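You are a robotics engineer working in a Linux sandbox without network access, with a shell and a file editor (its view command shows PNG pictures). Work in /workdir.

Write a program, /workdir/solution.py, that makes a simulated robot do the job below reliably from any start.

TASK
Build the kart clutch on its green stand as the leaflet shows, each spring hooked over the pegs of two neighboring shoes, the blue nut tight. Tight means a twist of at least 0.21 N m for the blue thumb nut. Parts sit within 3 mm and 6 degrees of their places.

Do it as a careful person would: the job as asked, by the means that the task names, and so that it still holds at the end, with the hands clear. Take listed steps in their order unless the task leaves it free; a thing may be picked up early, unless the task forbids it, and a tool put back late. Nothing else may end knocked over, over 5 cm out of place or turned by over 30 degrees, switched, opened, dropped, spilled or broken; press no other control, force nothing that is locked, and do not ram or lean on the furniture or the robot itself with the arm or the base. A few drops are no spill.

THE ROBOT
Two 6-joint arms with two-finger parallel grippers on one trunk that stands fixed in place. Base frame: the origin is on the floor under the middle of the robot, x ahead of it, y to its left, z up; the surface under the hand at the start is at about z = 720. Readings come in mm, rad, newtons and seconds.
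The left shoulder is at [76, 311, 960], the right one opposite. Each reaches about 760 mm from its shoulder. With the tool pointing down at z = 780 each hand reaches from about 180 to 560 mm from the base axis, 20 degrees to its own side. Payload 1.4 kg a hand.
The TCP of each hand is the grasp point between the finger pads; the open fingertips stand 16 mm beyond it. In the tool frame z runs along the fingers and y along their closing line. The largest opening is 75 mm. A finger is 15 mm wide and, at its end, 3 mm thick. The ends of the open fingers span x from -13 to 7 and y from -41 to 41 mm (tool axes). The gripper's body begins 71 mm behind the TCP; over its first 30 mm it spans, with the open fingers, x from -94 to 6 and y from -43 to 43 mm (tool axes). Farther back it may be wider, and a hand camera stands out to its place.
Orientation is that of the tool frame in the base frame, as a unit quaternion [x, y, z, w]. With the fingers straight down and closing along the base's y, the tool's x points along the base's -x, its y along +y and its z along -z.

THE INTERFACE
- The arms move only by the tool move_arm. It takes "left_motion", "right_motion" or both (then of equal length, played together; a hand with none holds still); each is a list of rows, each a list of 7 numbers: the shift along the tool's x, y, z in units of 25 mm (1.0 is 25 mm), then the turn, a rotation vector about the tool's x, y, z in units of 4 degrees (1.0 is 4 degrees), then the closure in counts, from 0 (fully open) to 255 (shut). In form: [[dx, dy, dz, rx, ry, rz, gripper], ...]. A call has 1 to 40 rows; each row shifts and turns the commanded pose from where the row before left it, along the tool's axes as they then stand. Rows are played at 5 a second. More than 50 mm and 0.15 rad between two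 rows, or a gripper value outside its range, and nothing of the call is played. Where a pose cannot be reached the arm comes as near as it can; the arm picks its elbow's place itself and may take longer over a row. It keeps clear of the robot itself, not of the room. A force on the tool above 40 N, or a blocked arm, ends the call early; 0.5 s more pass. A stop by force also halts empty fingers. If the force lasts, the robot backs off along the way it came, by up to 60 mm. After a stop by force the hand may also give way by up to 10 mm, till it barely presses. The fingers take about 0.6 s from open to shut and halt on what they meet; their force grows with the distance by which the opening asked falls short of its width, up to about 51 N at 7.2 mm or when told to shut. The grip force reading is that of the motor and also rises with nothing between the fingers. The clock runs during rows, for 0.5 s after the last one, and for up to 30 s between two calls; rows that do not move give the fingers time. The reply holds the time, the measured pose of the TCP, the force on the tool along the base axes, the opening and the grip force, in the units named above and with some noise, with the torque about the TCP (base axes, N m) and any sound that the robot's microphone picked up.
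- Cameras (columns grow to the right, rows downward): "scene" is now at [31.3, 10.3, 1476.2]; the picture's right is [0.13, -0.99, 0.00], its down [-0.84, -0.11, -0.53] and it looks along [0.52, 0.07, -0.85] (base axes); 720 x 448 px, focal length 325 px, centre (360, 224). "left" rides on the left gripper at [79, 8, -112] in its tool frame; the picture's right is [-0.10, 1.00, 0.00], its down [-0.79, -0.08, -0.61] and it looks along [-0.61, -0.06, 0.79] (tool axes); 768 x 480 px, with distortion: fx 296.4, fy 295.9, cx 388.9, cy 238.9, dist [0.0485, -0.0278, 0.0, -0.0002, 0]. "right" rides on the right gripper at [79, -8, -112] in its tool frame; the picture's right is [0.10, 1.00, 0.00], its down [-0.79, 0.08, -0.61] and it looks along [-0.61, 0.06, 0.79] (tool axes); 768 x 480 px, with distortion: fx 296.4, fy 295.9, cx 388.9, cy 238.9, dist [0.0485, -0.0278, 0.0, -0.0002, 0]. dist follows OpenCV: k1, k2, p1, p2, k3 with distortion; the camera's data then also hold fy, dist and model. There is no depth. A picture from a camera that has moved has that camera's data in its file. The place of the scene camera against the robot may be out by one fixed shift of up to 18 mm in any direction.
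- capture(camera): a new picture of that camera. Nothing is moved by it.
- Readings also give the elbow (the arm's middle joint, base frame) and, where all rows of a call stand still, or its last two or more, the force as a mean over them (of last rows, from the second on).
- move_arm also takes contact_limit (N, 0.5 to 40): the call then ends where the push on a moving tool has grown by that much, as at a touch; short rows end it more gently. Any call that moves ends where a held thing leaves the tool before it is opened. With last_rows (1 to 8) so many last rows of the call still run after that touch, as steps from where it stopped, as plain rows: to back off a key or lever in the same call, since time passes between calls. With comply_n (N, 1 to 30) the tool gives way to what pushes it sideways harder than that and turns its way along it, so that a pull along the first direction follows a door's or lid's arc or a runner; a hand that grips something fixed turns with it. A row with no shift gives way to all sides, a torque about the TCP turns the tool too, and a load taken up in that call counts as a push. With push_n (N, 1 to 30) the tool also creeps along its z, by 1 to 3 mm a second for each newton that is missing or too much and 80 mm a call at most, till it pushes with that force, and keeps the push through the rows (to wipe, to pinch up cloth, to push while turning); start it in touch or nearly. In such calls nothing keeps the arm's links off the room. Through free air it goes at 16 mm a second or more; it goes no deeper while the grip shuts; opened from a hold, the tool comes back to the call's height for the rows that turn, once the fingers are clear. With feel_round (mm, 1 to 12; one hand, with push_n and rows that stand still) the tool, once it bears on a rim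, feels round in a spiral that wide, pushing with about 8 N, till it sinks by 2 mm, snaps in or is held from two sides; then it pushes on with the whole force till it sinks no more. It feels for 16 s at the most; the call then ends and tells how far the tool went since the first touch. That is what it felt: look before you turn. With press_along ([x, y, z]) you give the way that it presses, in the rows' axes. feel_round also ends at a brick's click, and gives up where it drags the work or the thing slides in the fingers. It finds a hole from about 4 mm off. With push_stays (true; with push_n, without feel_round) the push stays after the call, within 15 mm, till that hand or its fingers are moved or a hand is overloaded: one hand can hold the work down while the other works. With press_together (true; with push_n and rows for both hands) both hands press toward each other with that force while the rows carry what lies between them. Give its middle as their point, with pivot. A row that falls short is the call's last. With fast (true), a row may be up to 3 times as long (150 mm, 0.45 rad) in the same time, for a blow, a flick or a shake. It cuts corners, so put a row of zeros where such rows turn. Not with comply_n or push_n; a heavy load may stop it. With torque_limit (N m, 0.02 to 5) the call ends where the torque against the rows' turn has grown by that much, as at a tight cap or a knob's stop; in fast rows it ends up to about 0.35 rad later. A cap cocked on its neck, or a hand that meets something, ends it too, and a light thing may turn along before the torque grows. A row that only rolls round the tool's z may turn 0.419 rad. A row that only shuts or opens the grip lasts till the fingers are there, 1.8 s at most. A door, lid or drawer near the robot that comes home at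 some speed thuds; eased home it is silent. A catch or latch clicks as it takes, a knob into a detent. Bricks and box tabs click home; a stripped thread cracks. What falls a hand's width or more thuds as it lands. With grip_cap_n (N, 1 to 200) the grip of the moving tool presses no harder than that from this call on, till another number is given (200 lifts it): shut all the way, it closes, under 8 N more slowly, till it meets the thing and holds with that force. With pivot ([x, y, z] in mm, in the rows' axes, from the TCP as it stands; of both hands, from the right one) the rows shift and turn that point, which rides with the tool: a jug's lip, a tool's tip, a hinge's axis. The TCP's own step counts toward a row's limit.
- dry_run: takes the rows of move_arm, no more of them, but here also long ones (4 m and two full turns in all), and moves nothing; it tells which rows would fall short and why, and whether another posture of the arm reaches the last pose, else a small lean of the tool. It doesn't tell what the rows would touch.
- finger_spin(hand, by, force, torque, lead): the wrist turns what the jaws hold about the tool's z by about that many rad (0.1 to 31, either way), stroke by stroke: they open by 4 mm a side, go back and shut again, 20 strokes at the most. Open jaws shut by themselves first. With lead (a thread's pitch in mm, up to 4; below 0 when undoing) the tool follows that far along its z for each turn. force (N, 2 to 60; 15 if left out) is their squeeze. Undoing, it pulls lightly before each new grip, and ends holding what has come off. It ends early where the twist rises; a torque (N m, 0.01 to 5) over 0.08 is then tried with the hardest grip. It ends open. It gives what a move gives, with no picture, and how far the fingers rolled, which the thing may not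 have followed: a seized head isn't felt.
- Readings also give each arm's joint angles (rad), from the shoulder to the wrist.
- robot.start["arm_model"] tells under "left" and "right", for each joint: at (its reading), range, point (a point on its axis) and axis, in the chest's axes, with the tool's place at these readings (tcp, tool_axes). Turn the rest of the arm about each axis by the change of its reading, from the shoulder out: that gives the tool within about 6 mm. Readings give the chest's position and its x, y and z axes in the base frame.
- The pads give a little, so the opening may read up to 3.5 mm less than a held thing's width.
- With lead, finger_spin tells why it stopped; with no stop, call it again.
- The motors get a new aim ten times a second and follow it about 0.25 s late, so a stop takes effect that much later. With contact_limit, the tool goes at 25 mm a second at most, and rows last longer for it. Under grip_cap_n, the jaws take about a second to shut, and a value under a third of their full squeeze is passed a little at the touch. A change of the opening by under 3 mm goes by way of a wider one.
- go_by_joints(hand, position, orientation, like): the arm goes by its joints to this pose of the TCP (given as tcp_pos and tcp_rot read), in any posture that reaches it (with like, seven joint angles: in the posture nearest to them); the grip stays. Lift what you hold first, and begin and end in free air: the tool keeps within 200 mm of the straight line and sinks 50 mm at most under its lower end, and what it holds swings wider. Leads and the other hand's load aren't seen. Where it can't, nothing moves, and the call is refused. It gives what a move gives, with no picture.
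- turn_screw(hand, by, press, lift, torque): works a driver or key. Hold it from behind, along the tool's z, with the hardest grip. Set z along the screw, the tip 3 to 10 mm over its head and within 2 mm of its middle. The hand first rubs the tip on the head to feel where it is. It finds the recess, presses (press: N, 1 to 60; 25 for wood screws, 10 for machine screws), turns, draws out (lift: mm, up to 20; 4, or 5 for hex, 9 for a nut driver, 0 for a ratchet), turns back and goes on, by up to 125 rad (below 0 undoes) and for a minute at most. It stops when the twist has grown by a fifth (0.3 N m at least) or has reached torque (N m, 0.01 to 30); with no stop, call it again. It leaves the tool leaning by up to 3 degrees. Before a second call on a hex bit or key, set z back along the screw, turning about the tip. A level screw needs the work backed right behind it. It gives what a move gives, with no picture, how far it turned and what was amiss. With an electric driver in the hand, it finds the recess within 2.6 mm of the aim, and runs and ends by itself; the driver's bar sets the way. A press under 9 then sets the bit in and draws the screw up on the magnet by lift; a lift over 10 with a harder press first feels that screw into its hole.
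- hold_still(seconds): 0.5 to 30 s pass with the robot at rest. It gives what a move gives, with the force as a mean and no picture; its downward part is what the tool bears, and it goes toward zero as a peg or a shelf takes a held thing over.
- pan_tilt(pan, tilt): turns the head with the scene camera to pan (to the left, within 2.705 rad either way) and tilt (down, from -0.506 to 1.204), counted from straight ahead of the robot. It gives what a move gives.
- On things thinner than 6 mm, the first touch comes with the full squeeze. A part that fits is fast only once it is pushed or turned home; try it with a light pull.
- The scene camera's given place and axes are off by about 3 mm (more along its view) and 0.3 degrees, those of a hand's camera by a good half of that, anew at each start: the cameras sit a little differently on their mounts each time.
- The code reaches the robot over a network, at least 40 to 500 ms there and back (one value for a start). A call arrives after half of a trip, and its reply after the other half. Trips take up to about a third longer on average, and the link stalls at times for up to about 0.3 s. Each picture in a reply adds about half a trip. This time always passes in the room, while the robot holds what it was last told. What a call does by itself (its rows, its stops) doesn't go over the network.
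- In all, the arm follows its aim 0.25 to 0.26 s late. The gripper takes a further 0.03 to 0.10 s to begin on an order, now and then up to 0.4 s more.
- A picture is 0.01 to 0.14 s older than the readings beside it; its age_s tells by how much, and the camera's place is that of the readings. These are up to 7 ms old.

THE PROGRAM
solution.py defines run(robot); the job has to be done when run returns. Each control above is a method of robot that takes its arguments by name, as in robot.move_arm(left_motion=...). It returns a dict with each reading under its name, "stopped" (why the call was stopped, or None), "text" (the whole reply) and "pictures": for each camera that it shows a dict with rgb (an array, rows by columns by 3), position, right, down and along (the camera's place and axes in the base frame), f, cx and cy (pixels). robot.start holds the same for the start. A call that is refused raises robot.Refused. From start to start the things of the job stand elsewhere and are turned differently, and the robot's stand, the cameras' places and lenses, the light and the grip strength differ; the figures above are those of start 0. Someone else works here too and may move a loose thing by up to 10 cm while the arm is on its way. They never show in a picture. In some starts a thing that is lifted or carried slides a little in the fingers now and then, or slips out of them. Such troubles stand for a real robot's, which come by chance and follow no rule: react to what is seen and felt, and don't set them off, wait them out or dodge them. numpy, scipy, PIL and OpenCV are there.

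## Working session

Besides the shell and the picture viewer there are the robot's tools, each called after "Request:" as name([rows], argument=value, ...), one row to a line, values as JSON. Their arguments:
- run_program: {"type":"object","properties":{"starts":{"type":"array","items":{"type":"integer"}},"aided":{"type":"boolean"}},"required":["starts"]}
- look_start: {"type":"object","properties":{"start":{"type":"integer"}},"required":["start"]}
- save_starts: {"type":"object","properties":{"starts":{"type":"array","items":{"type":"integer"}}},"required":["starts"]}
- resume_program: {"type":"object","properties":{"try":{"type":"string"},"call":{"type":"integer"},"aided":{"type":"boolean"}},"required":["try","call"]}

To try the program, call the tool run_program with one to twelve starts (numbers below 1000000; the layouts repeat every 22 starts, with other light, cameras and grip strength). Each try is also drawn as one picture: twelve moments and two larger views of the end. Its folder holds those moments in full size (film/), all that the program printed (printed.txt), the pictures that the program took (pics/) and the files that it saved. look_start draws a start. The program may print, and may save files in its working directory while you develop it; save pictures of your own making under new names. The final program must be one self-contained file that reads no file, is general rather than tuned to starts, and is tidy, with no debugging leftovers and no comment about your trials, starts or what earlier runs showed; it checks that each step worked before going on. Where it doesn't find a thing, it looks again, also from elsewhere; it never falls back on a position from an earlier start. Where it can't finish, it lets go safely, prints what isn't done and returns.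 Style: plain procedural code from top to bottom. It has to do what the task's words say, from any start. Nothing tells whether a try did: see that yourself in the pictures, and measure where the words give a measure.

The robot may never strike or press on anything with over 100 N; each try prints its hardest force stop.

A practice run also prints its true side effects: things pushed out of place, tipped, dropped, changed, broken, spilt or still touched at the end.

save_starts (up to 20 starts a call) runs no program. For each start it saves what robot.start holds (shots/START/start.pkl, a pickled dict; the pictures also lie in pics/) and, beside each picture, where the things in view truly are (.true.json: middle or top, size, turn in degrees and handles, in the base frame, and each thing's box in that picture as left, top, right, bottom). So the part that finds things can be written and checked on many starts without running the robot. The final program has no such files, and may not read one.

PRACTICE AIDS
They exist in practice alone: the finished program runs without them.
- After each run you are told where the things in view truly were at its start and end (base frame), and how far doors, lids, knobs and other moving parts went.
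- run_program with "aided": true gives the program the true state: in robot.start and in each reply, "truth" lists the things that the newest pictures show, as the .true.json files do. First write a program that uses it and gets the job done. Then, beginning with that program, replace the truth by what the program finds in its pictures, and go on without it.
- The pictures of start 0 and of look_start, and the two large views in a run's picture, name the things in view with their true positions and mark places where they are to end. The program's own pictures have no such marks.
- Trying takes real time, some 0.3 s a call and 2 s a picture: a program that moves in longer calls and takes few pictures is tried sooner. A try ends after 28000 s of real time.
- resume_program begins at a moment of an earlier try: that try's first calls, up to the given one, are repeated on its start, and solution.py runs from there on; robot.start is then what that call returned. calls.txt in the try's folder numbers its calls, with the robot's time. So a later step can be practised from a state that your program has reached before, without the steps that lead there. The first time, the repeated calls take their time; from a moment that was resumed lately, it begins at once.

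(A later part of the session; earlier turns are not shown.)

```bash
cd /workdir && cat src/mot.py src/know.py
```

```text
FRICTION = np.array([5.0, 18, 17, 13, 11, 13]) * 1e-3
STIFFNESS = np.array([80.0, 80, 80, 10, 10, 10])
SURVEY = [(300, 480, 930, -5, 0, 0), (480, 470, 930, 30, -20, 0), (450, 350, 900, 15, 70, 0), (520, 280, 930, 35, 0, 10), (320, 290, 920, -5, -60, 0),
          (400, 150, 900, 5, -90, -10), (500, 80, 930, 30, 10, 0), (300, 60, 920, -5, 30, 10), (380, 100, 880, 20, 80, 0)]
PARK = (220, 560, 960, 0, 0, 0)


class Setback(Exception):
    """A step did not work out; the job looks again and has another go."""


def counts(opening):
    return float(np.clip(255 * (1 - opening / 75), 0, 255))


def read_joints(reply, hand):
    """The motor angles, sharpened by the finer readings of the tool and the elbow."""
    q = joints(reply, hand)
    T, P, A = chain(hand, q)
    seen = read_pose(reply, hand)
    elbow = np.cross(A, P[2] - P).T * [1, 1, 0, 0, 0, 0]
    J = np.vstack([np.eye(6) / 7e-4, np.cross(A, T[:3, 3] - P).T / 0.1, A.T / 1e-3, elbow / 0.1])
    r = np.r_[np.zeros(6), (seen[:3, 3] - T[:3, 3]) / 0.1, rotvec(seen[:3, :3] @ T[:3, :3].T) / 1e-3, (reply[hand + "_elbow"] - P[2]) / 0.1]
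    return q + np.linalg.lstsq(J, r, rcond=None)[0]


def follow(arm, q):
    """Keeps track of the side of its backlash on which each joint rests."""
    arm.slack = np.clip(arm.slack + (q - arm.q) / 2e-3, -1, 1)
    arm.q = q


def note(reply):
    for hand, arm in W.arm.items():
        follow(arm, read_joints(reply, hand))
        arm.opening = reply[hand + "_opening"]
    W.reply = reply
    return reply


def tool(hand):
    return true_tool(hand, W.arm[hand].q, W.arm[hand].slack)


def row(A, B, grip):
    D = inv(A) @ B
    return (D[:3, 3] / 25).tolist() + (np.degrees(rotvec(D[:3, :3])) / 4).tolist() + [grip]


def play(hand, aims, **options):
    """Commands a list of joint angles, one a row. Tells whether all of them were played."""
    arm = W.arm[hand]
    rows, last = [], ik(hand, arm.aim)
    for q in aims:
        q = np.clip(q, np.maximum(LIMITS[:, 0] + 0.005, [-9, -9, 0.33, -9, -9, -9]), LIMITS[:, 1] - 0.005)
        whole = np.array(row(arm.aim, fk(hand, q), 0))
        n = max(1, math.ceil(np.linalg.norm(whole[:3]) * 25 / 46), math.ceil(np.radians(np.linalg.norm(whole[3:6]) * 4) / 0.138))
        for k in range(1, n + 1):
            T = fk(hand, last + (q - last) * k / n)
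            rows.append(row(arm.aim, T, arm.grip))
            arm.aim = T
        last = q
    for first in range(0, len(rows), 40):
        reply = note(W.robot.move_arm(**{hand + "_motion": rows[first:first + 40]}, **options))
        if reply["stopped"] or "out of reach" in reply["text"]:
            say("STOP", hand, reply["stopped"], reply["text"][:300])  #D
            arm.aim = fk(hand, arm.q)
            return False
    return True


def lead(hand, path, push):
    """Aims for a path of motor angles: each joint is led by its friction, in the way that it moves, and by its share of load and push."""
    arm = W.arm[hand]
    aims, at = [], arm.q.copy()
    for q in path:
        moves = abs(q - at) > 1.2e-3
        arm.way = np.where(moves, np.sign(q - at), arm.way)
        at = np.where(moves, q, at)
        T, P, A = chain(hand, q + W.model[hand][:6])
        give = np.cross(A, T[:3, 3] - P)[:, 2] * 1e-3 * (arm.load - push) / STIFFNESS
        aims.append(q + np.where(arm.way > 0, arm.lag[0], -arm.lag[1]) + give)
    return aims


def drive(hand, path, push=0.0, free=True, **options):
    """Follows a path of motor angles. In free air, what is left of the way improves the figures for friction."""
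    arm = W.arm[hand]
    start = arm.q
    done = play(hand, lead(hand, path, push), **options)
    DRIVES.append((hand, start, path[-1], ik(hand, arm.aim), arm.q, arm.way, arm.load, push, free and done, len(path), arm.lag.copy()))  #D
    if done and free:
        miss = path[-1] - arm.q
        moved = (abs(path[-1] - start) > 0.012) & (abs(miss) < 0.02)
        arm.lag[0] += 0.25 * miss * (moved & (arm.way > 0))
        arm.lag[1] -= 0.25 * miss * (moved & (arm.way < 0))
    return done


def eased(length, angle, step):
    """Shares of a way, row by row, that start and end gently."""
    n = math.ceil(max(length / step, angle / 0.125) * 1.25) + 1
    speed = np.minimum(1, np.minimum(np.arange(1, n + 1) / 2, np.arange(n, 0, -1) ** 1.5 / 6))
    return np.cumsum(speed) / speed.sum()


def joint_path(hand, a, b, step=44.0):
    T = [fk(hand, a + (b - a) * k / 4) for k in range(5)]
    length = max(np.linalg.norm(q[:3, 3] - p[:3, 3]) for p, q in zip(T, T[1:])) * 4
    angle = max(np.linalg.norm(rotvec(p[:3, :3].T @ q[:3, :3])) for p, q in zip(T, T[1:])) * 4
    return [a + (b - a) * s for s in eased(length, angle, step)]


def angles(hand, T):
    q = motor_angles(hand, T)
    if margin(q) < -0.06:
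        raise Setback("out of reach")
    return q


def line(hand, A, B, step):
    """Motor angles along a straight way between two tool poses."""
    shift, spin = B[:3, 3] - A[:3, 3], rotvec(B[:3, :3] @ A[:3, :3].T)
    return [angles(hand, pose(rot(spin * s) @ A[:3, :3], A[:3, 3] + shift * s)) for s in eased(np.linalg.norm(shift), np.linalg.norm(spin), step)]


def move(hand, T, step=20.0, **options):
    return drive(hand, line(hand, tool(hand), T, step), **options)


def settle(hand, T, level=0.5, height=1.0, tries=6):
    """Corrects the pose until the fingertips are within the given distances of where they should be."""
    arm = W.arm[hand]
    goal, trim = angles(hand, T), np.zeros(6)
    log = []  #D
    for _ in range(tries):
        miss = apply(T, TIP) - apply(tool(hand), TIP)
        log.append("%.1f/%.1f" % (np.linalg.norm(miss[:2]), miss[2]))  #D
        if np.linalg.norm(miss[:2]) < level and abs(miss[2]) < height:
            break
        short = goal + arm.slack * W.model[hand][21:27] - arm.q
        trim = np.where(abs(short) < 1.2e-3, trim, np.where(short * arm.way > 0, trim + np.clip(short, -0.01, 0.01), 0))
        play(hand, [lead(hand, [arm.q + short], 0)[0] + trim])
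    say("  settle", *log, apply(T, TIP) - apply(tool(hand), TIP))  #D


def set_grip(hand, opening, **options):
    arm = W.arm[hand]
    arm.grip = counts(opening)
    note(W.robot.move_arm(**{hand + "_motion": [[0.0] * 6 + [arm.grip]]}, **options))


def posture(hand, x, y, z, tilt, roll, lean):
    s = SIDE[hand]
    R = tool_axes(math.atan2(s * (y - 300), x - 60), math.radians(tilt)) @ rot([math.radians(lean) * s, 0, 0]) @ rot([0, 0, math.radians(roll) * s])
    return ik(hand, pose(R, [x, y * s, z]))


def swing(hand, q):
    return drive(hand, joint_path(hand, W.arm[hand].q, q))


def shoot(camera):
    pic = W.robot.capture(camera=camera)["pictures"][camera]
    K, dist = lens(pic)
    shot = SimpleNamespace(hand=camera, rgb=pic["rgb"], K=K, dist=dist, C=W.head @ camera_pose(pic), given=camera_pose(pic))
    if camera in SIDE:
        arm = W.arm[camera]
        if camera in W.mount:
            follow(arm, ik(camera, shot.given @ inv(W.mount[camera])))
        shot.q, shot.slack, shot.scatter, shot.opening = arm.q, arm.slack, np.zeros(6), arm.opening
        if camera not in W.mount:
            return shot
        shot.C = model_camera(shot)[0]
    return prepare(shot)


def wake(robot):
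    W.robot, W.reply, W.mount, W.head, W.things, W.built, W.relays = robot, robot.start, {}, np.eye(4), [], [], 0
    W.model = {hand: MODEL_MEAN.copy() for hand in SIDE}
    W.arm = {}
    for hand in SIDE:
        q = read_joints(robot.start, hand)
        W.arm[hand] = SimpleNamespace(q=q, aim=fk(hand, q), slack=np.zeros(6), way=np.ones(6), lag=np.array([FRICTION, FRICTION]),
                                      grip=0.0, opening=75.0, load=0.0, held=None, parked=True)


def survey():
    """Takes pictures of the bench from many postures and calibrates both arms with them."""
    shots = []
    for hand in SIDE:
        swing(hand, posture(hand, *PARK))
    for hand in SIDE:
        own = []
        for view in SURVEY:
            swing(hand, posture(hand, *view))
            own.append(shoot(hand))
        swing(hand, posture(hand, *PARK))
        mounts = [inv(fk(hand, s.q)) @ s.given for s in own]
        W.mount[hand] = pose(Rotation.from_matrix([m[:3, :3] for m in mounts]).mean().as_matrix(), np.mean([m[:3, 3] for m in mounts], 0))
        measure_mount(own)
        for s in own:
            s.q = ik(hand, s.given @ inv(W.mount[hand]))
            s.C = model_camera(s)[0]
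        shots += own
    used = calibrate(shots)
    say("calibrated", used)  #D
    return [prepare(s) for s in shots]
def at_height(xy, z):
    return np.c_[xy, np.full(len(xy), z)]


def middle(part):
    return apply(part.T, [0, 0, part.shape.height / 2])


def upright(part):
    return part.T[2, 2] > 0.9


def without(things, *some):
    return [part for part in things if not any(part is other for other in some)]


def neighbours(part, within):
    return [other for other in without(W.things, part) if np.linalg.norm(middle(other)[:2] - middle(part)[:2]) < within + other.shape.radius]


def ground(xy):
    """The height of what a small thing would rest on at these places: the bench, the board with its ribs, the stand's base."""
    heights = np.zeros(len(xy))
    for base in W.things:
        if base.kind in ("board", "stand"):
            cell = np.clip(np.round((apply(inv(base.T), at_height(xy, TABLE))[:, :2] + base.shape.half) * 4).astype(int), 0, 8 * base.shape.half - 1)
            heights = np.maximum(heights, base.shape.relief[cell[:, 1], cell[:, 0]])
    return TABLE + heights


def stances(part, floor):
    """The poses in which a thing may rest at about its place, a list for each way to rest."""
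    centre = np.r_[middle(part)[:2], floor]
    period = KINDS[part.kind].period
    ways = [[turn(a, centre) for a in np.arange(0, period or 1e-3, min(0.26, 4 / part.shape.radius))]]
    if part.kind in ("weight", "bush"):
        ways.append([turn(a, centre) @ pose(rot([0, math.pi / 2, 0]), [-part.shape.height / 2, 0, part.shape.radius]) for a in np.arange(0, math.pi, 0.2)])
    return ways


def refit(shot, part, others, shift=3.0, height=0.6):
    """A resting thing's pose fitted to a picture, and how well that agrees."""
    spin = 0.1 if KINDS[part.kind].period or not upright(part) else 1e-4
    move, agree = fit(shot, [part], pose(None, middle(part)), [shift, shift, height, 1e-3, 1e-3, spin], others)
    return move @ part.T, agree


def track(shot, part, radius):
    """Follows a thing whose way of resting is known to where a picture shows it. Tells whether it was there."""
    others = neighbours(part, part.shape.radius + 40)
    T, agree = refit(shot, thing(part.kind, search(shot, part, radius, [part.T], others) if radius else part.T), others)
    show(shot, [thing(part.kind, T)], others, "track %s %.2f" % (part.kind, agree))  #D
    if agree > 0.4:
        part.T = T
    return agree > 0.4


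def locate(shots, part, radius):
    """Finds out how a thing rests near its place: it is sought in the first picture and checked in the others."""
    others = neighbours(part, part.shape.radius + 40)
    small, centre = part.shape.radius < 25, middle(part)[:2]
    floors = np.unique(ground(np.vstack([arc(radius + 5, centre), arc(radius / 2, centre), centre]))) if small else [TABLE]
    best = (part.T, 0.0)
    for floor in [z for z in floors if z < TABLE + 20]:
        for poses in stances(part, floor):
            found = thing(part.kind, search(shots[0], thing(part.kind, poses[0]), radius, poses, others))
            found.T, agree = refit(shots[0], found, others)
            agree = np.mean([agree] + [refit(shot, found, others, 2.0)[1] for shot in shots[1:]]) * (1 if upright(found) else 0.9)
            points = apply(found.T, part.shape.points)
            foot = points[points[:, 2] < points[:, 2].min() + 1, :2]
            if small and ground(np.vstack([foot, foot.mean(0)])).max() != floor:
                agree *= 0.7
            if agree > best[1]:
                best = (found.T, agree)
    show(shots[0], [thing(part.kind, best[0])], others, "%s %.2f" % (part.kind, best[1]))  #D
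    part.sure = best[1] > 0.36
    if part.sure:
        part.T = best[0]


def flat_side(shot, part):
    """For each quarter turn of the stand or the plate, how well the picture agrees with the flat of its shaft or bore."""
    scores = []
    for a in QUARTERS:
        trial = thing(part.kind, part.T @ turn(a))
        points, along, at = visible_edges(shot, [trial])
        top = (part.shape.owner[at] == 2) & (part.shape.points[at, 2] == part.shape.prisms[2].high)
        agree = 0.0
        if top.sum() > 15:
            agree = align(shot, lambda move: (points[top], along[top]), pose(None, points[top].mean(0)), [0.4, 0.4, 0.3, 1e-3, 1e-3, 0.01], 1.2)[1]
        scores.append(agree)
        show(shot, [trial], (), "flat %.2f" % agree, around=part.shape.prisms[2].high)  #D
    return np.array(scores)


def best_views(shots, part):
    """The picture that shows a thing whole and largest, and the best one from another side."""
    def worth(shot):
        uv = np.round(project(shot, at_height(arc(part.shape.radius + 20, middle(part)[:2]), TABLE + 10))).astype(int)
        seen = shot.free[np.clip(uv[:, 1], 0, 479), np.clip(uv[:, 0], 0, 767)].mean() * ~hidden(at_height([middle(part)[:2]], TABLE + 18), shot.C[:3, 3], tall)[0]
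        offset = shot.C[:3, 3] - middle(part)
        return seen ** 3 * offset[2] / (offset @ offset)

    tall = [other for other in neighbours(part, 60) if other.shape.height > 30]
    worths = np.array([worth(shot) for shot in shots])
    first, *rest = [shots[k] for k in np.argsort(-worths) if worths[k] >= 0.3 * worths.max()]
    way = unit(first.C[:3, 3] - middle(part))
    return [first] + [shot for shot in rest if unit(shot.C[:3, 3] - middle(part)) @ way < 0.9][:1]


def first_look(shots, scene):
    """Finds all things in the scene picture, measures them in the hands' pictures, and lines the scene camera up with these."""
    wanted = {name: sort.count for name, sort in KINDS.items()}
    W.things, pairs = spot(scene, wanted, [])[0], []
    for part in W.things:
        if part.kind in ("stand", "drum", "plate", "guard", "nut", "spacer"):
            rough = middle(part)[:2]
            locate(best_views(shots, part)[:1], part, 45)
            pairs += [(rough, middle(part)[:2])] * bool(part.sure)
    A = cv2.estimateAffinePartial2D(*np.float32(pairs).transpose(1, 0, 2).copy(), ransacReprojThreshold=8)[0] if len(pairs) > 2 else None
    if A is not None:
        eye = scene.C[:3, 3]
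        target = np.r_[A @ np.r_[eye[:2], 1], TABLE + (eye[2] - TABLE) * math.hypot(*A[:, 0])]
        W.head = turn(heading(A[:, 0]), target) @ pose(None, -eye)
        scene.C = W.head @ scene.C
        say("head", target - eye, math.degrees(heading(A[:, 0])), [round(float(np.linalg.norm(A @ np.r_[a, 1] - b)), 1) for a, b in pairs])  #D
    W.things, W.bench = spot(scene, wanted, [])
    for part in W.things:
        locate(best_views(shots, part), part, 30 if part.kind == "board" else 12)
```

```bash
cd /workdir && cat src/plan.py src/dbg.py tl.py
```

```text
TILTS = np.radians([0, 12, -12, 24, -24, 36, 45, 51, 57])
UPEND = math.radians(50)
AROUND = np.radians(np.arange(0, 360, 15))
ALONG = np.radians([0, 180])
RELAY_COST = 4.0


def hold(at, floor, width, gape, ways=AROUND, touch=True, cost=0.0, final=True):
    """A way to hold a part: where, how high the fingertips are, its width there, and how much wider the fingers come down.
    touch: the fingertips rest on something. final: it can be mounted like this."""
    return SimpleNamespace(at=at, floor=floor, width=width, gape=gape, ways=ways, touch=touch, cost=cost, final=final)


HOLDS = {
    "spacer": [hold((0, 0), 0, 29.6, 12)],
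    "plate": [hold((0, 0), 4.8, 27.2, 11)],
    "shoe": [hold((PEG[0], 0), 16, 30.4, 10, ALONG), hold((0, 0), 3, 25.6, 14, ALONG + math.pi / 2, touch=False, final=False),
             hold(PEG, 16, 2.7, 9, cost=3, final=False), hold(PEG * [1, -1], 16, 2.7, 9, cost=3, final=False)],
    "weight": [hold((0, 0), 14, 8.8, 14, touch=False)],
    "spring": [hold((x, 0), 0, 7.1, 11, ALONG, cost=abs(x) / 10) for x in (0, -4, 4)],
    "bush": [hold((0, 0), 22, 24.7, 16, touch=False)],
    "guard": [hold((0, 0), 1.3, 32.6, 14)],
    "drum": [hold((0, 0), 37.5, 41, 14, AROUND[::2] + math.pi / 12, touch=False)],
    "washer": [hold((0, 0), -3, 29.4, 12, touch=False), hold((0, 0), 0, 29.4, 12, cost=1)],
    "nut": [hold((0, 0), 1.5, 31.8, 14, touch=False)],
}
LYING_HOLDS = {name: [hold((side * x, 0), floor, width, 12, [way], touch=not floor, final=False) for side, way in zip((-1, 1), ALONG)]
               for name, x, floor, width in (("weight", 6, 0, 8.8), ("bush", 8, 5, 24.7))}


def stance(part):
    """The level frame in which a thing's holds are given."""
    if upright(part):
        return part.T
    return turn(heading(part.T[:, 2]), middle(part) - part.shape.radius * UP)


def grip_pose(grip, way, tilt):
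    R = tool_axes(way, tilt)
    x = np.clip(6.5 * math.tan(tilt), -4, 5)
    return pose(R, np.r_[grip.at, grip.floor + abs(math.sin(tilt)) * (6 - abs(x))] - R @ (TIP + [x, 0, 0]))


def strain(hand, T):
    """How awkward a pose, and the way up from it, are for an arm."""
    cost = 0.0
    for rise in (0, 90):
        q = ik(hand, shifted(T, rise * UP - W.model[hand][6:9]))
        room = margin(None if q is None else q - W.model[hand][:6])
        if room < 0.04:
            return math.inf
        cost = max(cost, 0.06 / room + 0.15 * q[5] ** 2 + 0.1 * q[0] ** 2 + 0.3 * (q[4] - math.pi / 2) ** 2)
    return cost


def cloud_near(at, things):
    """Points of the things that a hand working at a place could touch."""
    points = np.vstack([apply(part.T, part.shape.cloud) for part in things] + [np.zeros((0, 3))])
    away = np.linalg.norm(points[:, :2] - at[:2], axis=1)
    return points[(away < 190) & (points[:, 2] > at[2] - 30)]


def crowding(T, opening, cloud):
    if clearance(shifted(T, 2.5 * UP), opening, cloud) < 1:
        return math.inf
    return 3 * max(0, 1 - clearance(shifted(T, 7 * UP), opening, cloud) / 6) ** 2


def mounting(hand, grip, G, seats):
    """The easiest way to bring a part to one of the seats, held with the tool at G: cost, seat, its turn there, and the drop at the end."""
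    best = SimpleNamespace(cost=math.inf)
    for seat in seats:
        for a in seat.step.turns - (heading(G[:, 1]) if len(seat.step.turns) > 2 else 0):
            T = seat.T @ turn(a) @ G
            cost = strain(hand, T)
            for drop in seat.step.drops if cost < best.cost else ():
                total = cost + 0.15 * drop + crowding(shifted(T, drop * UP), grip.width + 4, seat.cloud)
                if total < best.cost:
                    eye = apply(T, W.mount[hand][:3, 3]) + seat.step.depth * UP
                    total += 2 * hidden(at_height(arc(5, seat.T[:2, 3]), seat.T[2, 3] + seat.step.depth + 3), eye, W.built[:1]).mean() * seat.step.aside
                if total < best.cost:
                    best = SimpleNamespace(cost=total, seat=seat, turn=a, drop=drop)
    return best


def taking(part, seats, memo, bound=math.inf, hands=SIDE):
    """The easiest way to take a thing: so that it can be mounted at once, or, with no seats given, just to shift it."""
    best = SimpleNamespace(cost=bound, hand=None)
    frame = stance(part)
    own = apply(part.T, part.shape.cloud)
    cloud = np.vstack([own, cloud_near(frame[:3, 3], [other for other in W.things if other is not part])])
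    for k, grip in enumerate((HOLDS if upright(part) else LYING_HOLDS)[part.kind]):
        for tilt, hand, way in itertools.product(TILTS, hands, grip.ways) if grip.final or not seats else ():
            cost = grip.cost + (tilt / 0.6) ** 2 * (1 if seats else 0.3) + 3 * (not upright(part) and tilt < UPEND)
            key = (hand, k, tilt, way * (not seats or len(seats[0].step.turns) <= 2))
            if cost + memo.get(key, 0) >= best.cost:
                continue
            G = grip_pose(grip, way, tilt)
            cost += strain(hand, frame @ G)
            if seats and cost < best.cost:
                if key not in memo:
                    memo[key] = mounting(hand, grip, G, seats).cost
                cost += memo[key]
            if cost < best.cost:
                cost += crowding(frame @ G, grip.width + grip.gape, cloud)
            if cost < best.cost and clearance(shifted(frame @ G, 2.5 * UP), grip.width + 4, own) > 0.5:
                best = SimpleNamespace(cost=cost, hand=hand, part=part, grip=grip, way=way, tilt=tilt)
    return best


def choose(parts, seats):
    """Which of the parts to take next, and how."""
    memo, best = {}, SimpleNamespace(cost=math.inf, hand=None)
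    for part in parts:
        plan = taking(part, seats, memo, best.cost)
        best = plan if plan.hand else best
    for part in parts:
        plan = taking(part, [], {}, best.cost - RELAY_COST - 2 * W.relays)
        if plan.hand:
            plan.cost += RELAY_COST + 2 * W.relays
            best = plan
    return best


def free_places(hand, part):
    """Some clear places on the bench, handy for this arm and for the stand."""
    places = W.bench[:, :2]
    room = np.full(len(places), 200.0)
    for other in W.things:
        edge = apply(other.T, other.shape.cloud[::4])[:, :2]
        room = np.minimum(room, cdist(places, edge).min(1) - 0.3 * other.shape.height)
    chosen = []
    for hands in ([hand], SIDE, [hand], SIDE, [hand], SIDE):
        cost = sum(((np.linalg.norm(places - [60, 300 * SIDE[h]], axis=1) - 390) / 100) ** 2 for h in {hand, *hands})
        cost += (ramp(room - part.shape.radius, 70, 10) * 2) ** 2 + np.linalg.norm(places - W.built[0].T[:2, 3], axis=1) / 300
        cost[(room < part.shape.radius + 8) | (cdist(places, chosen + [[0, 0]]).min(1) < 50)] = math.inf
        if cost.min() < math.inf:
            chosen.append(places[cost.argmin()])
    return chosen


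def relay(hand, seats):
    """Where to set the held part down so that it is easy to mount from there: the tool's pose."""
    arm = W.arm[hand]
    part, memo, best = arm.held, {}, (math.inf, None)
    tilts = [arm.tilt] if arm.standing else [arm.tilt, arm.tilt - math.pi / 2][:1 + (arm.tilt > UPEND)]
    for place, tilt in itertools.product(free_places(hand, part), tilts):
        cloud = cloud_near(np.r_[place, TABLE], W.things)
        options = []
        for azimuth in AROUND[::2]:
            T = pose(tool_axes(azimuth, tilt))
            rested = thing(part.kind, T @ inv(arm.grasp))
            by = np.r_[place - middle(rested)[:2], TABLE - apply(rested.T, part.shape.points)[:, 2].min()]
            T, rested.T = shifted(T, by), shifted(rested.T, by)
            options.append((strain(hand, T) + crowding(shifted(T, max(0, -arm.hold.floor) * UP), arm.hold.width + 10, cloud), azimuth, T, rested))
        for cost, _, T, rested in sorted(options)[:1 if upright(rested) and not KINDS[part.kind].period else None]:
            if cost < best[0]:
                spare = 20 + 10 * (not upright(rested))
                cost += taking(rested, seats, memo, min(spare, best[0] - cost)).cost if upright(rested) else spare + taking(rested, [], {}, 20).cost
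            if cost < best[0] - 1e-6:
                best = (cost, T)
    return best[1]


def step(name, places, turns, depth, drops=(0,), aside=False):
    """One step of the leaflet: the part's places on the stand, the turns in which it fits, how deep it goes on, and how far it may be let fall."""
    return SimpleNamespace(kind=name, places=places, turns=np.array(turns), depth=depth, drops=drops, aside=aside)


STEPS = [
    step("spacer", [turn(0, (0, 0, 30))], AROUND, 65, (1, 5, 9, 14)),
    step("plate", [turn(0, (0, 0, 38))], [0], 57),
    step("shoe", [turn(a) @ turn(0, (LUG, 0, 42.8)) for a in QUARTERS], [0], 13.2, aside=True),
    step("weight", [turn(a) @ turn(0, (LUG + POCKET[0], POCKET[1], 42.8)) for a in QUARTERS], AROUND, 16, (3, 6, 9), aside=True),
    step("spring", [turn(a + math.pi / 4) @ turn(math.pi / 2, (38.2, 0, 58.8)) for a in QUARTERS], ALONG, 4, aside=True),
    step("bush", [turn(0, (0, 0, 56))], AROUND, 39),
    step("guard", [turn(0, (0, 0, 68))], AROUND, 27.8),
    step("drum", [turn(0, (0, 0, 46))], AROUND, 18),
    step("washer", [turn(0, (0, 0, 96))], AROUND, 14, (0, 3.5)),
    step("nut", [turn(0, (0, 0, 99))], AROUND, 11),
]


def seat_pose(this, k):
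    """Where the part of a step belongs, by what is known of the parts that carry it."""
    T = W.built[0].T @ this.places[k]
    shoes = {part.place: part.T for part in W.built if part.kind == "shoe"}
    if this.kind == "weight":
        return shoes[k] @ turn(0, (*POCKET, 0))
    if this.kind == "spring":
        a, b = apply(shoes[k], [*PEG, 16]), apply(shoes[(k + 1) % 4], [*PEG * [1, -1], 16])
        return turn(heading(b - a), (a + b) / 2)
    if this.kind == "shoe":
        return next(part.T for part in W.built if part.kind == "plate") @ inv(STEPS[1].places[0]) @ this.places[k]
    return T


def open_seats(this):
    taken = [part.place for part in W.built if part.kind == this.kind]
    seats = [SimpleNamespace(step=this, place=k, T=seat_pose(this, k)) for k in range(len(this.places)) if k not in taken]
    for seat in seats:
        seat.cloud = cloud_near(seat.T[:3, 3] + (HOLDS[this.kind][0].floor + 20) * UP, W.things)
    return seats
import pickle, os, time, glob, traceback
np.set_printoptions(precision=2, suppress=True, linewidth=190)
TILES = []
DEV = SimpleNamespace(calls=0, n=0, live=False)
def say(*a): print('%4.0f' % (W.reply['t'] if hasattr(W, 'reply') else 0), *a, **({'file': DEV.log, 'flush': True} if DEV.live else {}))
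def show(s, group, others=(), label='', size=320, around=None):
    P = visible_edges(s, group, others)[0]
    uv = project(s, P) if len(P) > 3 else project(s, np.array([middle(g) for g in group]))
    box = uv if around is None else project(s, apply(group[0].T, at_height(arc(14), around)))
    c = (box.min(0) + box.max(0)) / 2; h = max((box.max(0) - box.min(0)).max() / 2 + 10, 25); sc = size / 2 / h
    M = np.array([[sc, 0, size / 2 - sc * c[0]], [0, sc, size / 2 - sc * c[1]]])
    im = cv2.warpAffine(np.asarray(s.rgb, np.uint8), M, (size, size), flags=cv2.INTER_CUBIC); im = (255 * (im / 255.) ** .7).astype(np.uint8)
    for p in (uv @ M[:, :2].T + M[:, 2])[:len(P)]: cv2.circle(im, tuple(np.round(p * 16).astype(int)), 9, (0, 255, 255), -1, cv2.LINE_AA, 4)
    cv2.putText(im, '%d t%d %s' % (len(TILES), W.reply['t'] if hasattr(W, 'reply') else 0, label), (3, 14), 0, .5, (255, 0, 255), 1, cv2.LINE_AA)
    TILES.append(cv2.imencode('.jpg', im[..., ::-1], [1, 85])[1]); LABELS.append((W.reply['t'] if hasattr(W, 'reply') else 0, label))
LABELS = []
def tiles(name, T=None, cols=6, size=320):
    t = [cv2.resize(cv2.imdecode(x, 1), (size, size), interpolation=cv2.INTER_AREA) for x in (TILES if T is None else T)]; t += [0 * t[0]] * (-len(t) % cols)
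    cv2.imwrite(name, np.vstack([np.hstack(t[i:i + cols]) for i in range(0, len(t), cols)]))
class Proxy:
    def __init__(self, robot): self.r = robot; self.start = robot.start; self.Refused = robot.Refused
    def __getattr__(self, name):
        def call(**kw):
            out = getattr(self.r, name)(**kw); DEV.calls += 1
            CALLS.append((DEV.calls, name, kw, {k: v for k, v in out.items() if k not in ('pictures', 'truth')}, {h: ik(h, a.aim) for h, a in getattr(W, 'arm', {}).items()})); return out
        return call
def harness(robot):
    DEV.live = True; DEV.log = open('log.txt', 'w'); return Proxy(robot)
def flat_state():
    index = list(W.things) + [a.held for a in W.arm.values() if a.held]
    at = lambda p: next(i for i, o in enumerate(index) if o is p)
    s = {k: v for k, v in vars(W).items() if k not in ('robot', 'reply', 'things', 'built', 'arm')}
    arms = {h: {**vars(a), 'held': at(a.held) if a.held else None} for h, a in W.arm.items()}
    return s, [{k: v for k, v in vars(p).items() if k != 'shape'} for p in index], len(W.things), [at(p) for p in W.built], arms
def unflatten(state):
    s, parts, n, built, arms = state
    vars(W).update(s); index = [thing(p['kind'], p['T']) for p in parts]
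    for a, p in zip(index, parts): vars(a).update(p)
    W.things, W.built = index[:n], [index[i] for i in built]
    W.arm = {h: SimpleNamespace(**{**a, 'held': None if a['held'] is None else index[a['held']]}) for h, a in arms.items()}
CKS = []; CALLS = []; DRIVES = []
def checkpoint(this):
    CKS.append(pickle.dumps((DEV.calls, {k: v for k, v in W.reply.items() if k not in ('pictures', 'text', 'truth')}, flat_state()))); say('#', DEV.calls, this.kind)
    if this.kind == globals().get('STOP_AT'): raise SystemExit
def restore(robot):
    if 'RESUME' not in globals(): return False
    DEV.calls, reply, state = pickle.loads(RESUME[0]); unflatten(state); W.robot, W.reply = robot, reply
    say('resumed', DEV.calls); return True
if 'run' in globals():
    real_run = globals().get('experiment', run)
    def run(robot):
        try: real_run(robot)
        except SystemExit: pass
        except Exception: print(traceback.format_exc()[-700:]); say(traceback.format_exc())
        finally:
            say('end, cpu %.0f' % time.process_time()); pickle.dump((CKS, TILES, LABELS), open('dev.pkl', 'wb')); pickle.dump((CALLS, DRIVES), open('calls.pkl', 'wb'))
# tl.py run t0 t1 [filter] [cols] [size] : sheet of overlay tiles
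import sys,pickle,cv2,numpy as np,re,glob
out=[];a=sys.argv;size=int(a[6]) if len(a)>6 else 320;cols=int(a[5]) if len(a)>5 else 5
for f in sorted(sum([glob.glob(f'runs/{r}/dev.pkl') for r in a[1].split(',')],[])):
    _,T,L=pickle.load(open(f,'rb'))
    out+=[cv2.resize(cv2.imdecode(x,1),(size,size),interpolation=cv2.INTER_AREA) for x,(t,l) in zip(T,L) if float(a[2])<=t<=float(a[3]) and re.search(a[4] if len(a)>4 else '',l)]
print(len(out));out=out[:cols*(1800//size)];out+=[0*out[0]]*(-len(out)%cols)
cv2.imwrite('v/a.png',np.vstack([np.hstack(out[i:i+cols]) for i in range(0,len(out),cols)]))
```

```bash
cd /workdir && cat src/act.py
```

```text
def carried(hand):
    """The held part where the arm has it now."""
    arm = W.arm[hand]
    arm.held.T = tool(hand) @ inv(arm.grasp)
    return arm.held


def headroom(hand, poses, gap=18.0):
    """How far each pose has to rise for the hand and its load to pass over all things near."""
    arm = W.arm[hand]
    points = np.vstack(gripper_corners(75) + ([apply(inv(arm.grasp), arm.held.shape.tops * [1, 1, 0])] if arm.held else []))
    tops = np.vstack([apply(part.T, part.shape.tops) for part in W.things])
    needs = []
    for T in poses:
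        p = apply(T, points)
        near = tops[np.linalg.norm(tops[:, :2] - T[:2, 3], axis=1) < 260]
        needs.append(np.where(cdist(p[:, :2], near[:, :2]) < 50, near[:, 2], TABLE).max(1, initial=TABLE + 10) + gap - p[:, 2])
    return np.maximum(np.max(needs, 1), 0)


def travel(hand, T):
    """Goes straight up, across over all things, and stops above a pose, as low as is safe."""
    arm = W.arm[hand]
    for other in SIDE:
        if other != hand:
            park(other)
    arm.parked = False
    start = tool(hand)
    a, b = (shifted(P, rise * UP) for P, rise in zip((start, T), headroom(hand, (start, T))))
    poses = [a] + [true_tool(hand, q) for q in joint_path(hand, angles(hand, a), angles(hand, b), 40)]
    k = np.arange(len(poses))
    rises = (headroom(hand, poses) - 22 * np.maximum(0, abs(k[:, None] - k) - 1)).max(1)
    poses = [shifted(P, max(rise, 0) * UP) for P, rise in zip(poses, rises)]
    path = line(hand, start, poses[0], 30) + [angles(hand, P) for P in poses[1:]]
    if rises[-1] > 3:
        path += line(hand, poses[-1], b, 25)
    if not drive(hand, path):
        raise Setback("the arm was stopped on its way")


def park(hand):
    if not W.arm[hand].parked:
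        travel(hand, true_tool(hand, posture(hand, *PARK)))
        W.arm[hand].parked = True


def view_pose(hand, target, distance, azimuth, tilt):
    R = tool_axes(azimuth, tilt)
    return pose(R, target - R @ apply(W.mount[hand], unit([0, -0.35, 1]) * distance))


def inspect(target, distance, count):
    """Pictures of a place from as steeply above as the arms can get, each from another side."""
    views = []
    for hand, azimuth, tilt in itertools.product(SIDE, AROUND[::2], TILTS[:-2]):
        T = view_pose(hand, target, distance, azimuth, tilt)
        cost = strain(hand, T) + 3 * tilt + 0.5 * W.arm[hand].parked
        if cost < math.inf:
            views.append((cost, hand, T, unit(apply(T, W.mount[hand][:3, 3]) - target)))
    shots = []
    while views and len(shots) < count:
        _, hand, T, way = min(views, key=lambda view: view[0])
        W.arm[hand].grip = 0.0
        travel(hand, T)
        shots.append(shoot(hand))
        views = [(cost + 3 * (other != hand), other, T, w) for cost, other, T, w in views if w @ way < 0.88]
    return shots


def orient(part):
    """Looks closely at the stand or the plate to see on which side its flat is."""
    scores = 0
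    for shot in inspect(apply(part.T, [0, 0, part.shape.prisms[2].high]), 150, 2):
        if not track(shot, part, 6):
            part.sure = False
            raise Setback("the %s is not where it was" % part.kind)
        scores = scores + flat_side(shot, part)
    say("flat", part.kind, scores, math.degrees(heading(part.T[:, 0])))  #D
    part.T = part.T @ turn(QUARTERS[np.argmax(scores)])
    part.oriented = True


def measure_held(hand, shot):
    """Fits the held part to a picture; if it is not where it was, it may have slid or swung. Tells how well the picture agrees."""
    arm = W.arm[hand]
    part, T = carried(hand), tool(hand)
    frame = turn(heading(T[:, 1]) - math.pi / 2, apply(T, TIP))
    spin = 0.03 if KINDS[part.kind].period else 1e-3
    start = search(shot, part, 7, [part.T]) @ inv(part.T)
    move, agree = fit(shot, [thing(part.kind, start @ part.T)], frame, [2.5, 1.0, 0.6, 0.005, 0.01, spin], spread=2.5)
    move = move @ start
    change = inv(frame) @ move @ frame  #D
    say("  held", "%.2f" % agree, change[:3, 3], np.degrees(rotvec(change[:3, :3])), "opening", arm.opening)  #D
    show(shot, [thing(part.kind, move @ part.T)], (), "held %.2f" % agree)  #D
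    if agree > 0.3:
        arm.grasp = inv(move @ part.T) @ T
    return agree


def pick(plan, seats):
    """Takes a part from the bench."""
    hand, part = plan.hand, plan.part
    arm = W.arm[hand]

    def grasp_pose(rise):
        return shifted(stance(part) @ grip_pose(plan.grip, plan.way, plan.tilt), rise * UP)

    arm.grip = 0.0
    travel(hand, grasp_pose(30))
    shot = shoot(hand)
    if not track(shot, part, 8):
        part.sure = False
        raise Setback("the %s is not where it was" % part.kind)
    for other in without(neighbours(part, 60), *W.built):
        track(shot, other, 0)
    set_grip(hand, plan.grip.width + plan.grip.gape)
    move(hand, grasp_pose(16))
    if not track(shoot(hand), part, 0):
        part.sure = False
        raise Setback("the %s is not where it was" % part.kind)
    if plan.grip.touch:
        move(hand, grasp_pose(-2), 5, free=False)
    else:
        move(hand, grasp_pose(0), 5)
    say("  down", apply(tool(hand), TIP) - apply(grasp_pose(0), TIP))  #D
    shoot(hand)  #D
    set_grip(hand, 0)
    shoot(hand)  #D
    say("  grip", arm.opening, plan.grip.width, W.reply[hand + "_grasp_force"], apply(tool(hand), TIP) - apply(grasp_pose(0), TIP))  #D
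    if not -4.5 < arm.opening - plan.grip.width < 2:
        set_grip(hand, plan.grip.width + plan.grip.gape)
        part.sure = False
        raise Setback("the fingers missed the %s" % part.kind)
    arm.standing = upright(part)
    if not arm.standing and part.T[:3, 2] @ tool(hand)[:3, 2] > 0:
        part.T = part.T @ pose(rot([math.pi, 0, 0]), [0, 0, part.shape.height])
    arm.held, arm.hold, arm.tilt, arm.grasp, arm.load = part, plan.grip, plan.tilt, inv(part.T) @ grasp_pose(0), 9.81 * KINDS[part.kind].mass
    W.things = without(W.things, part)
    move(hand, grasp_pose(25), 10)
    measure_held(hand, shoot(hand))


def let_go(hand, opening):
    arm = W.arm[hand]
    part = carried(hand)
    arm.held, arm.load = None, 0.0
    W.things.append(part)
    set_grip(hand, opening)
    return part


def set_down(hand, T):
    """Puts the held part on the bench."""
    arm = W.arm[hand]
    T = shifted(T, max(0, -arm.hold.floor) * UP)
    travel(hand, T)
    move(hand, shifted(T, 6 * UP))
    move(hand, shifted(T, -2.5 * UP), 5, free=False)
    say("  set down", apply(tool(hand), TIP) - apply(T, TIP))  #D
    part = let_go(hand, arm.hold.width + 12)
    if upright(part):
        part.T = turn(heading(part.T[:, 0]), np.r_[part.T[:2, 3], TABLE])
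    move(hand, shifted(T, 25 * UP), 10)


def measure_stand(hand, shot):
    """Fits the stand with all that is on it to a picture. Tells how well that agrees."""
    stand = W.built[0]
    held = [carried(hand)] if W.arm[hand].held else []
    frame = turn(heading(stand.T[:, 0]), apply(stand.T, [0, 0, 60]))
    level = shifted(frame, -60 * UP) @ inv(stand.T)
    move, agree = fit(shot, [thing(part.kind, level @ part.T) for part in W.built], frame, [3, 3, 1.5, 0.004, 0.004, 0.01], held + without(neighbours(stand, 120), *W.built), 4.0)
    if agree > 0.25:
        for part in W.built:
            part.T = move @ level @ part.T
    change = inv(frame) @ move @ frame  #D
    say("  stand", "%.2f" % agree, stand.T[:3, 3], change[:3, 3], np.degrees(rotvec(change[:3, :3])))  #D
    show(shot, W.built, held, "stand %.2f" % agree, 640)  #D
    return agree


def mount(hand, plan):
    """Brings the held part to its seat and lets go of it."""
    arm, this = W.arm[hand], plan.seat.step

    def goal(rise):
        return shifted(seat_pose(this, plan.seat.place) @ turn(plan.turn), rise * UP) @ arm.grasp

    def off(rise=0):
        return carried(hand).T[:3, 3] - seat_pose(this, plan.seat.place)[:3, 3] - rise * UP

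    travel(hand, goal(this.depth + 5))
    for rise in (this.depth + 10, this.depth + 4):
        shot = shoot(hand)
        measure_stand(hand, shot)
        measure_held(hand, shot)
        move(hand, goal(rise), 12 if rise > this.depth + 5 else 3)
    sink = min(7, this.depth + 1)
    for k in range(12):
        before = off(this.depth)
        move(hand, goal(this.depth - sink), 3, free=False)
        say("  peck", before, off(this.depth))  #D
        if off(this.depth)[2] < -2.5:
            break
        move(hand, goal(this.depth - sink), 3, free=False, push=4)
        say("  push", off(this.depth))  #D
        if off(this.depth)[2] < -2.5:
            break
        move(hand, goal(this.depth + 10), 8)
        if k % 3 == 0:
            shot = shoot(hand)
            measure_stand(hand, shot)
            measure_held(hand, shot)
        move(hand, goal(this.depth + 4), 3)
    else:
        raise Setback("the %s does not go on" % this.kind)
    move(hand, goal(plan.drop or -3), 8, free=False)
    say("  slid", off(), plan.drop)  #D
    part = let_go(hand, arm.hold.width + 5)
    part.T, part.place = seat_pose(this, plan.seat.place) @ turn(plan.turn), plan.seat.place
    W.built.append(part)
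    move(hand, shifted(tool(hand), 25 * UP), 10)
    measure_stand(hand, shoot(hand))


def deliver(hand, seats):
    arm = W.arm[hand]
    plan = mounting(hand, arm.hold, arm.grasp, seats) if arm.hold.final else SimpleNamespace(cost=math.inf)
    if plan.cost + (arm.tilt / 0.6) ** 2 < 6 + 2 * W.relays:
        say("mount", arm.held.kind, plan.seat.place, "cost %.1f" % plan.cost, "psi %.0f" % (math.degrees(heading((plan.seat.T @ turn(plan.turn) @ arm.grasp)[:, 1])) - 90))  #D
        mount(hand, plan)
        W.relays = 0
    else:
        say("relay", arm.held.kind, plan.cost)  #D
        W.relays += 1
        set_down(hand, relay(hand, seats))


def advance(this):
    seats = open_seats(this)
    for hand, arm in W.arm.items():
        if arm.held:
            return deliver(hand, seats)
    parts = [part for part in without(W.things, *W.built) if part.kind == this.kind]
    if this.kind == "plate" and not parts[0].oriented:
        orient(parts[0])
    plan = choose(parts, seats)
    say("pick", this.kind, plan.part.T[:3, 3], plan.hand, "w", plan.grip.width, "tilt %.0f way %.0f cost %.1f" % (math.degrees(plan.tilt), math.degrees(plan.way), plan.cost))  #D
    pick(plan, seats)


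def begin(robot):
    wake(robot)
    shots = survey()
    robot.pan_tilt(pan=0.1, tilt=1.0)
    first_look(shots, shoot("scene"))
    W.built = W.things[:1]
    orient(W.built[0])


def run(robot):
    robot = harness(robot)  #D
    if not restore(robot):  #D
        begin(robot)
    for this in STEPS:
        while open_seats(this):
            checkpoint(this)  #D
            advance(this)
```

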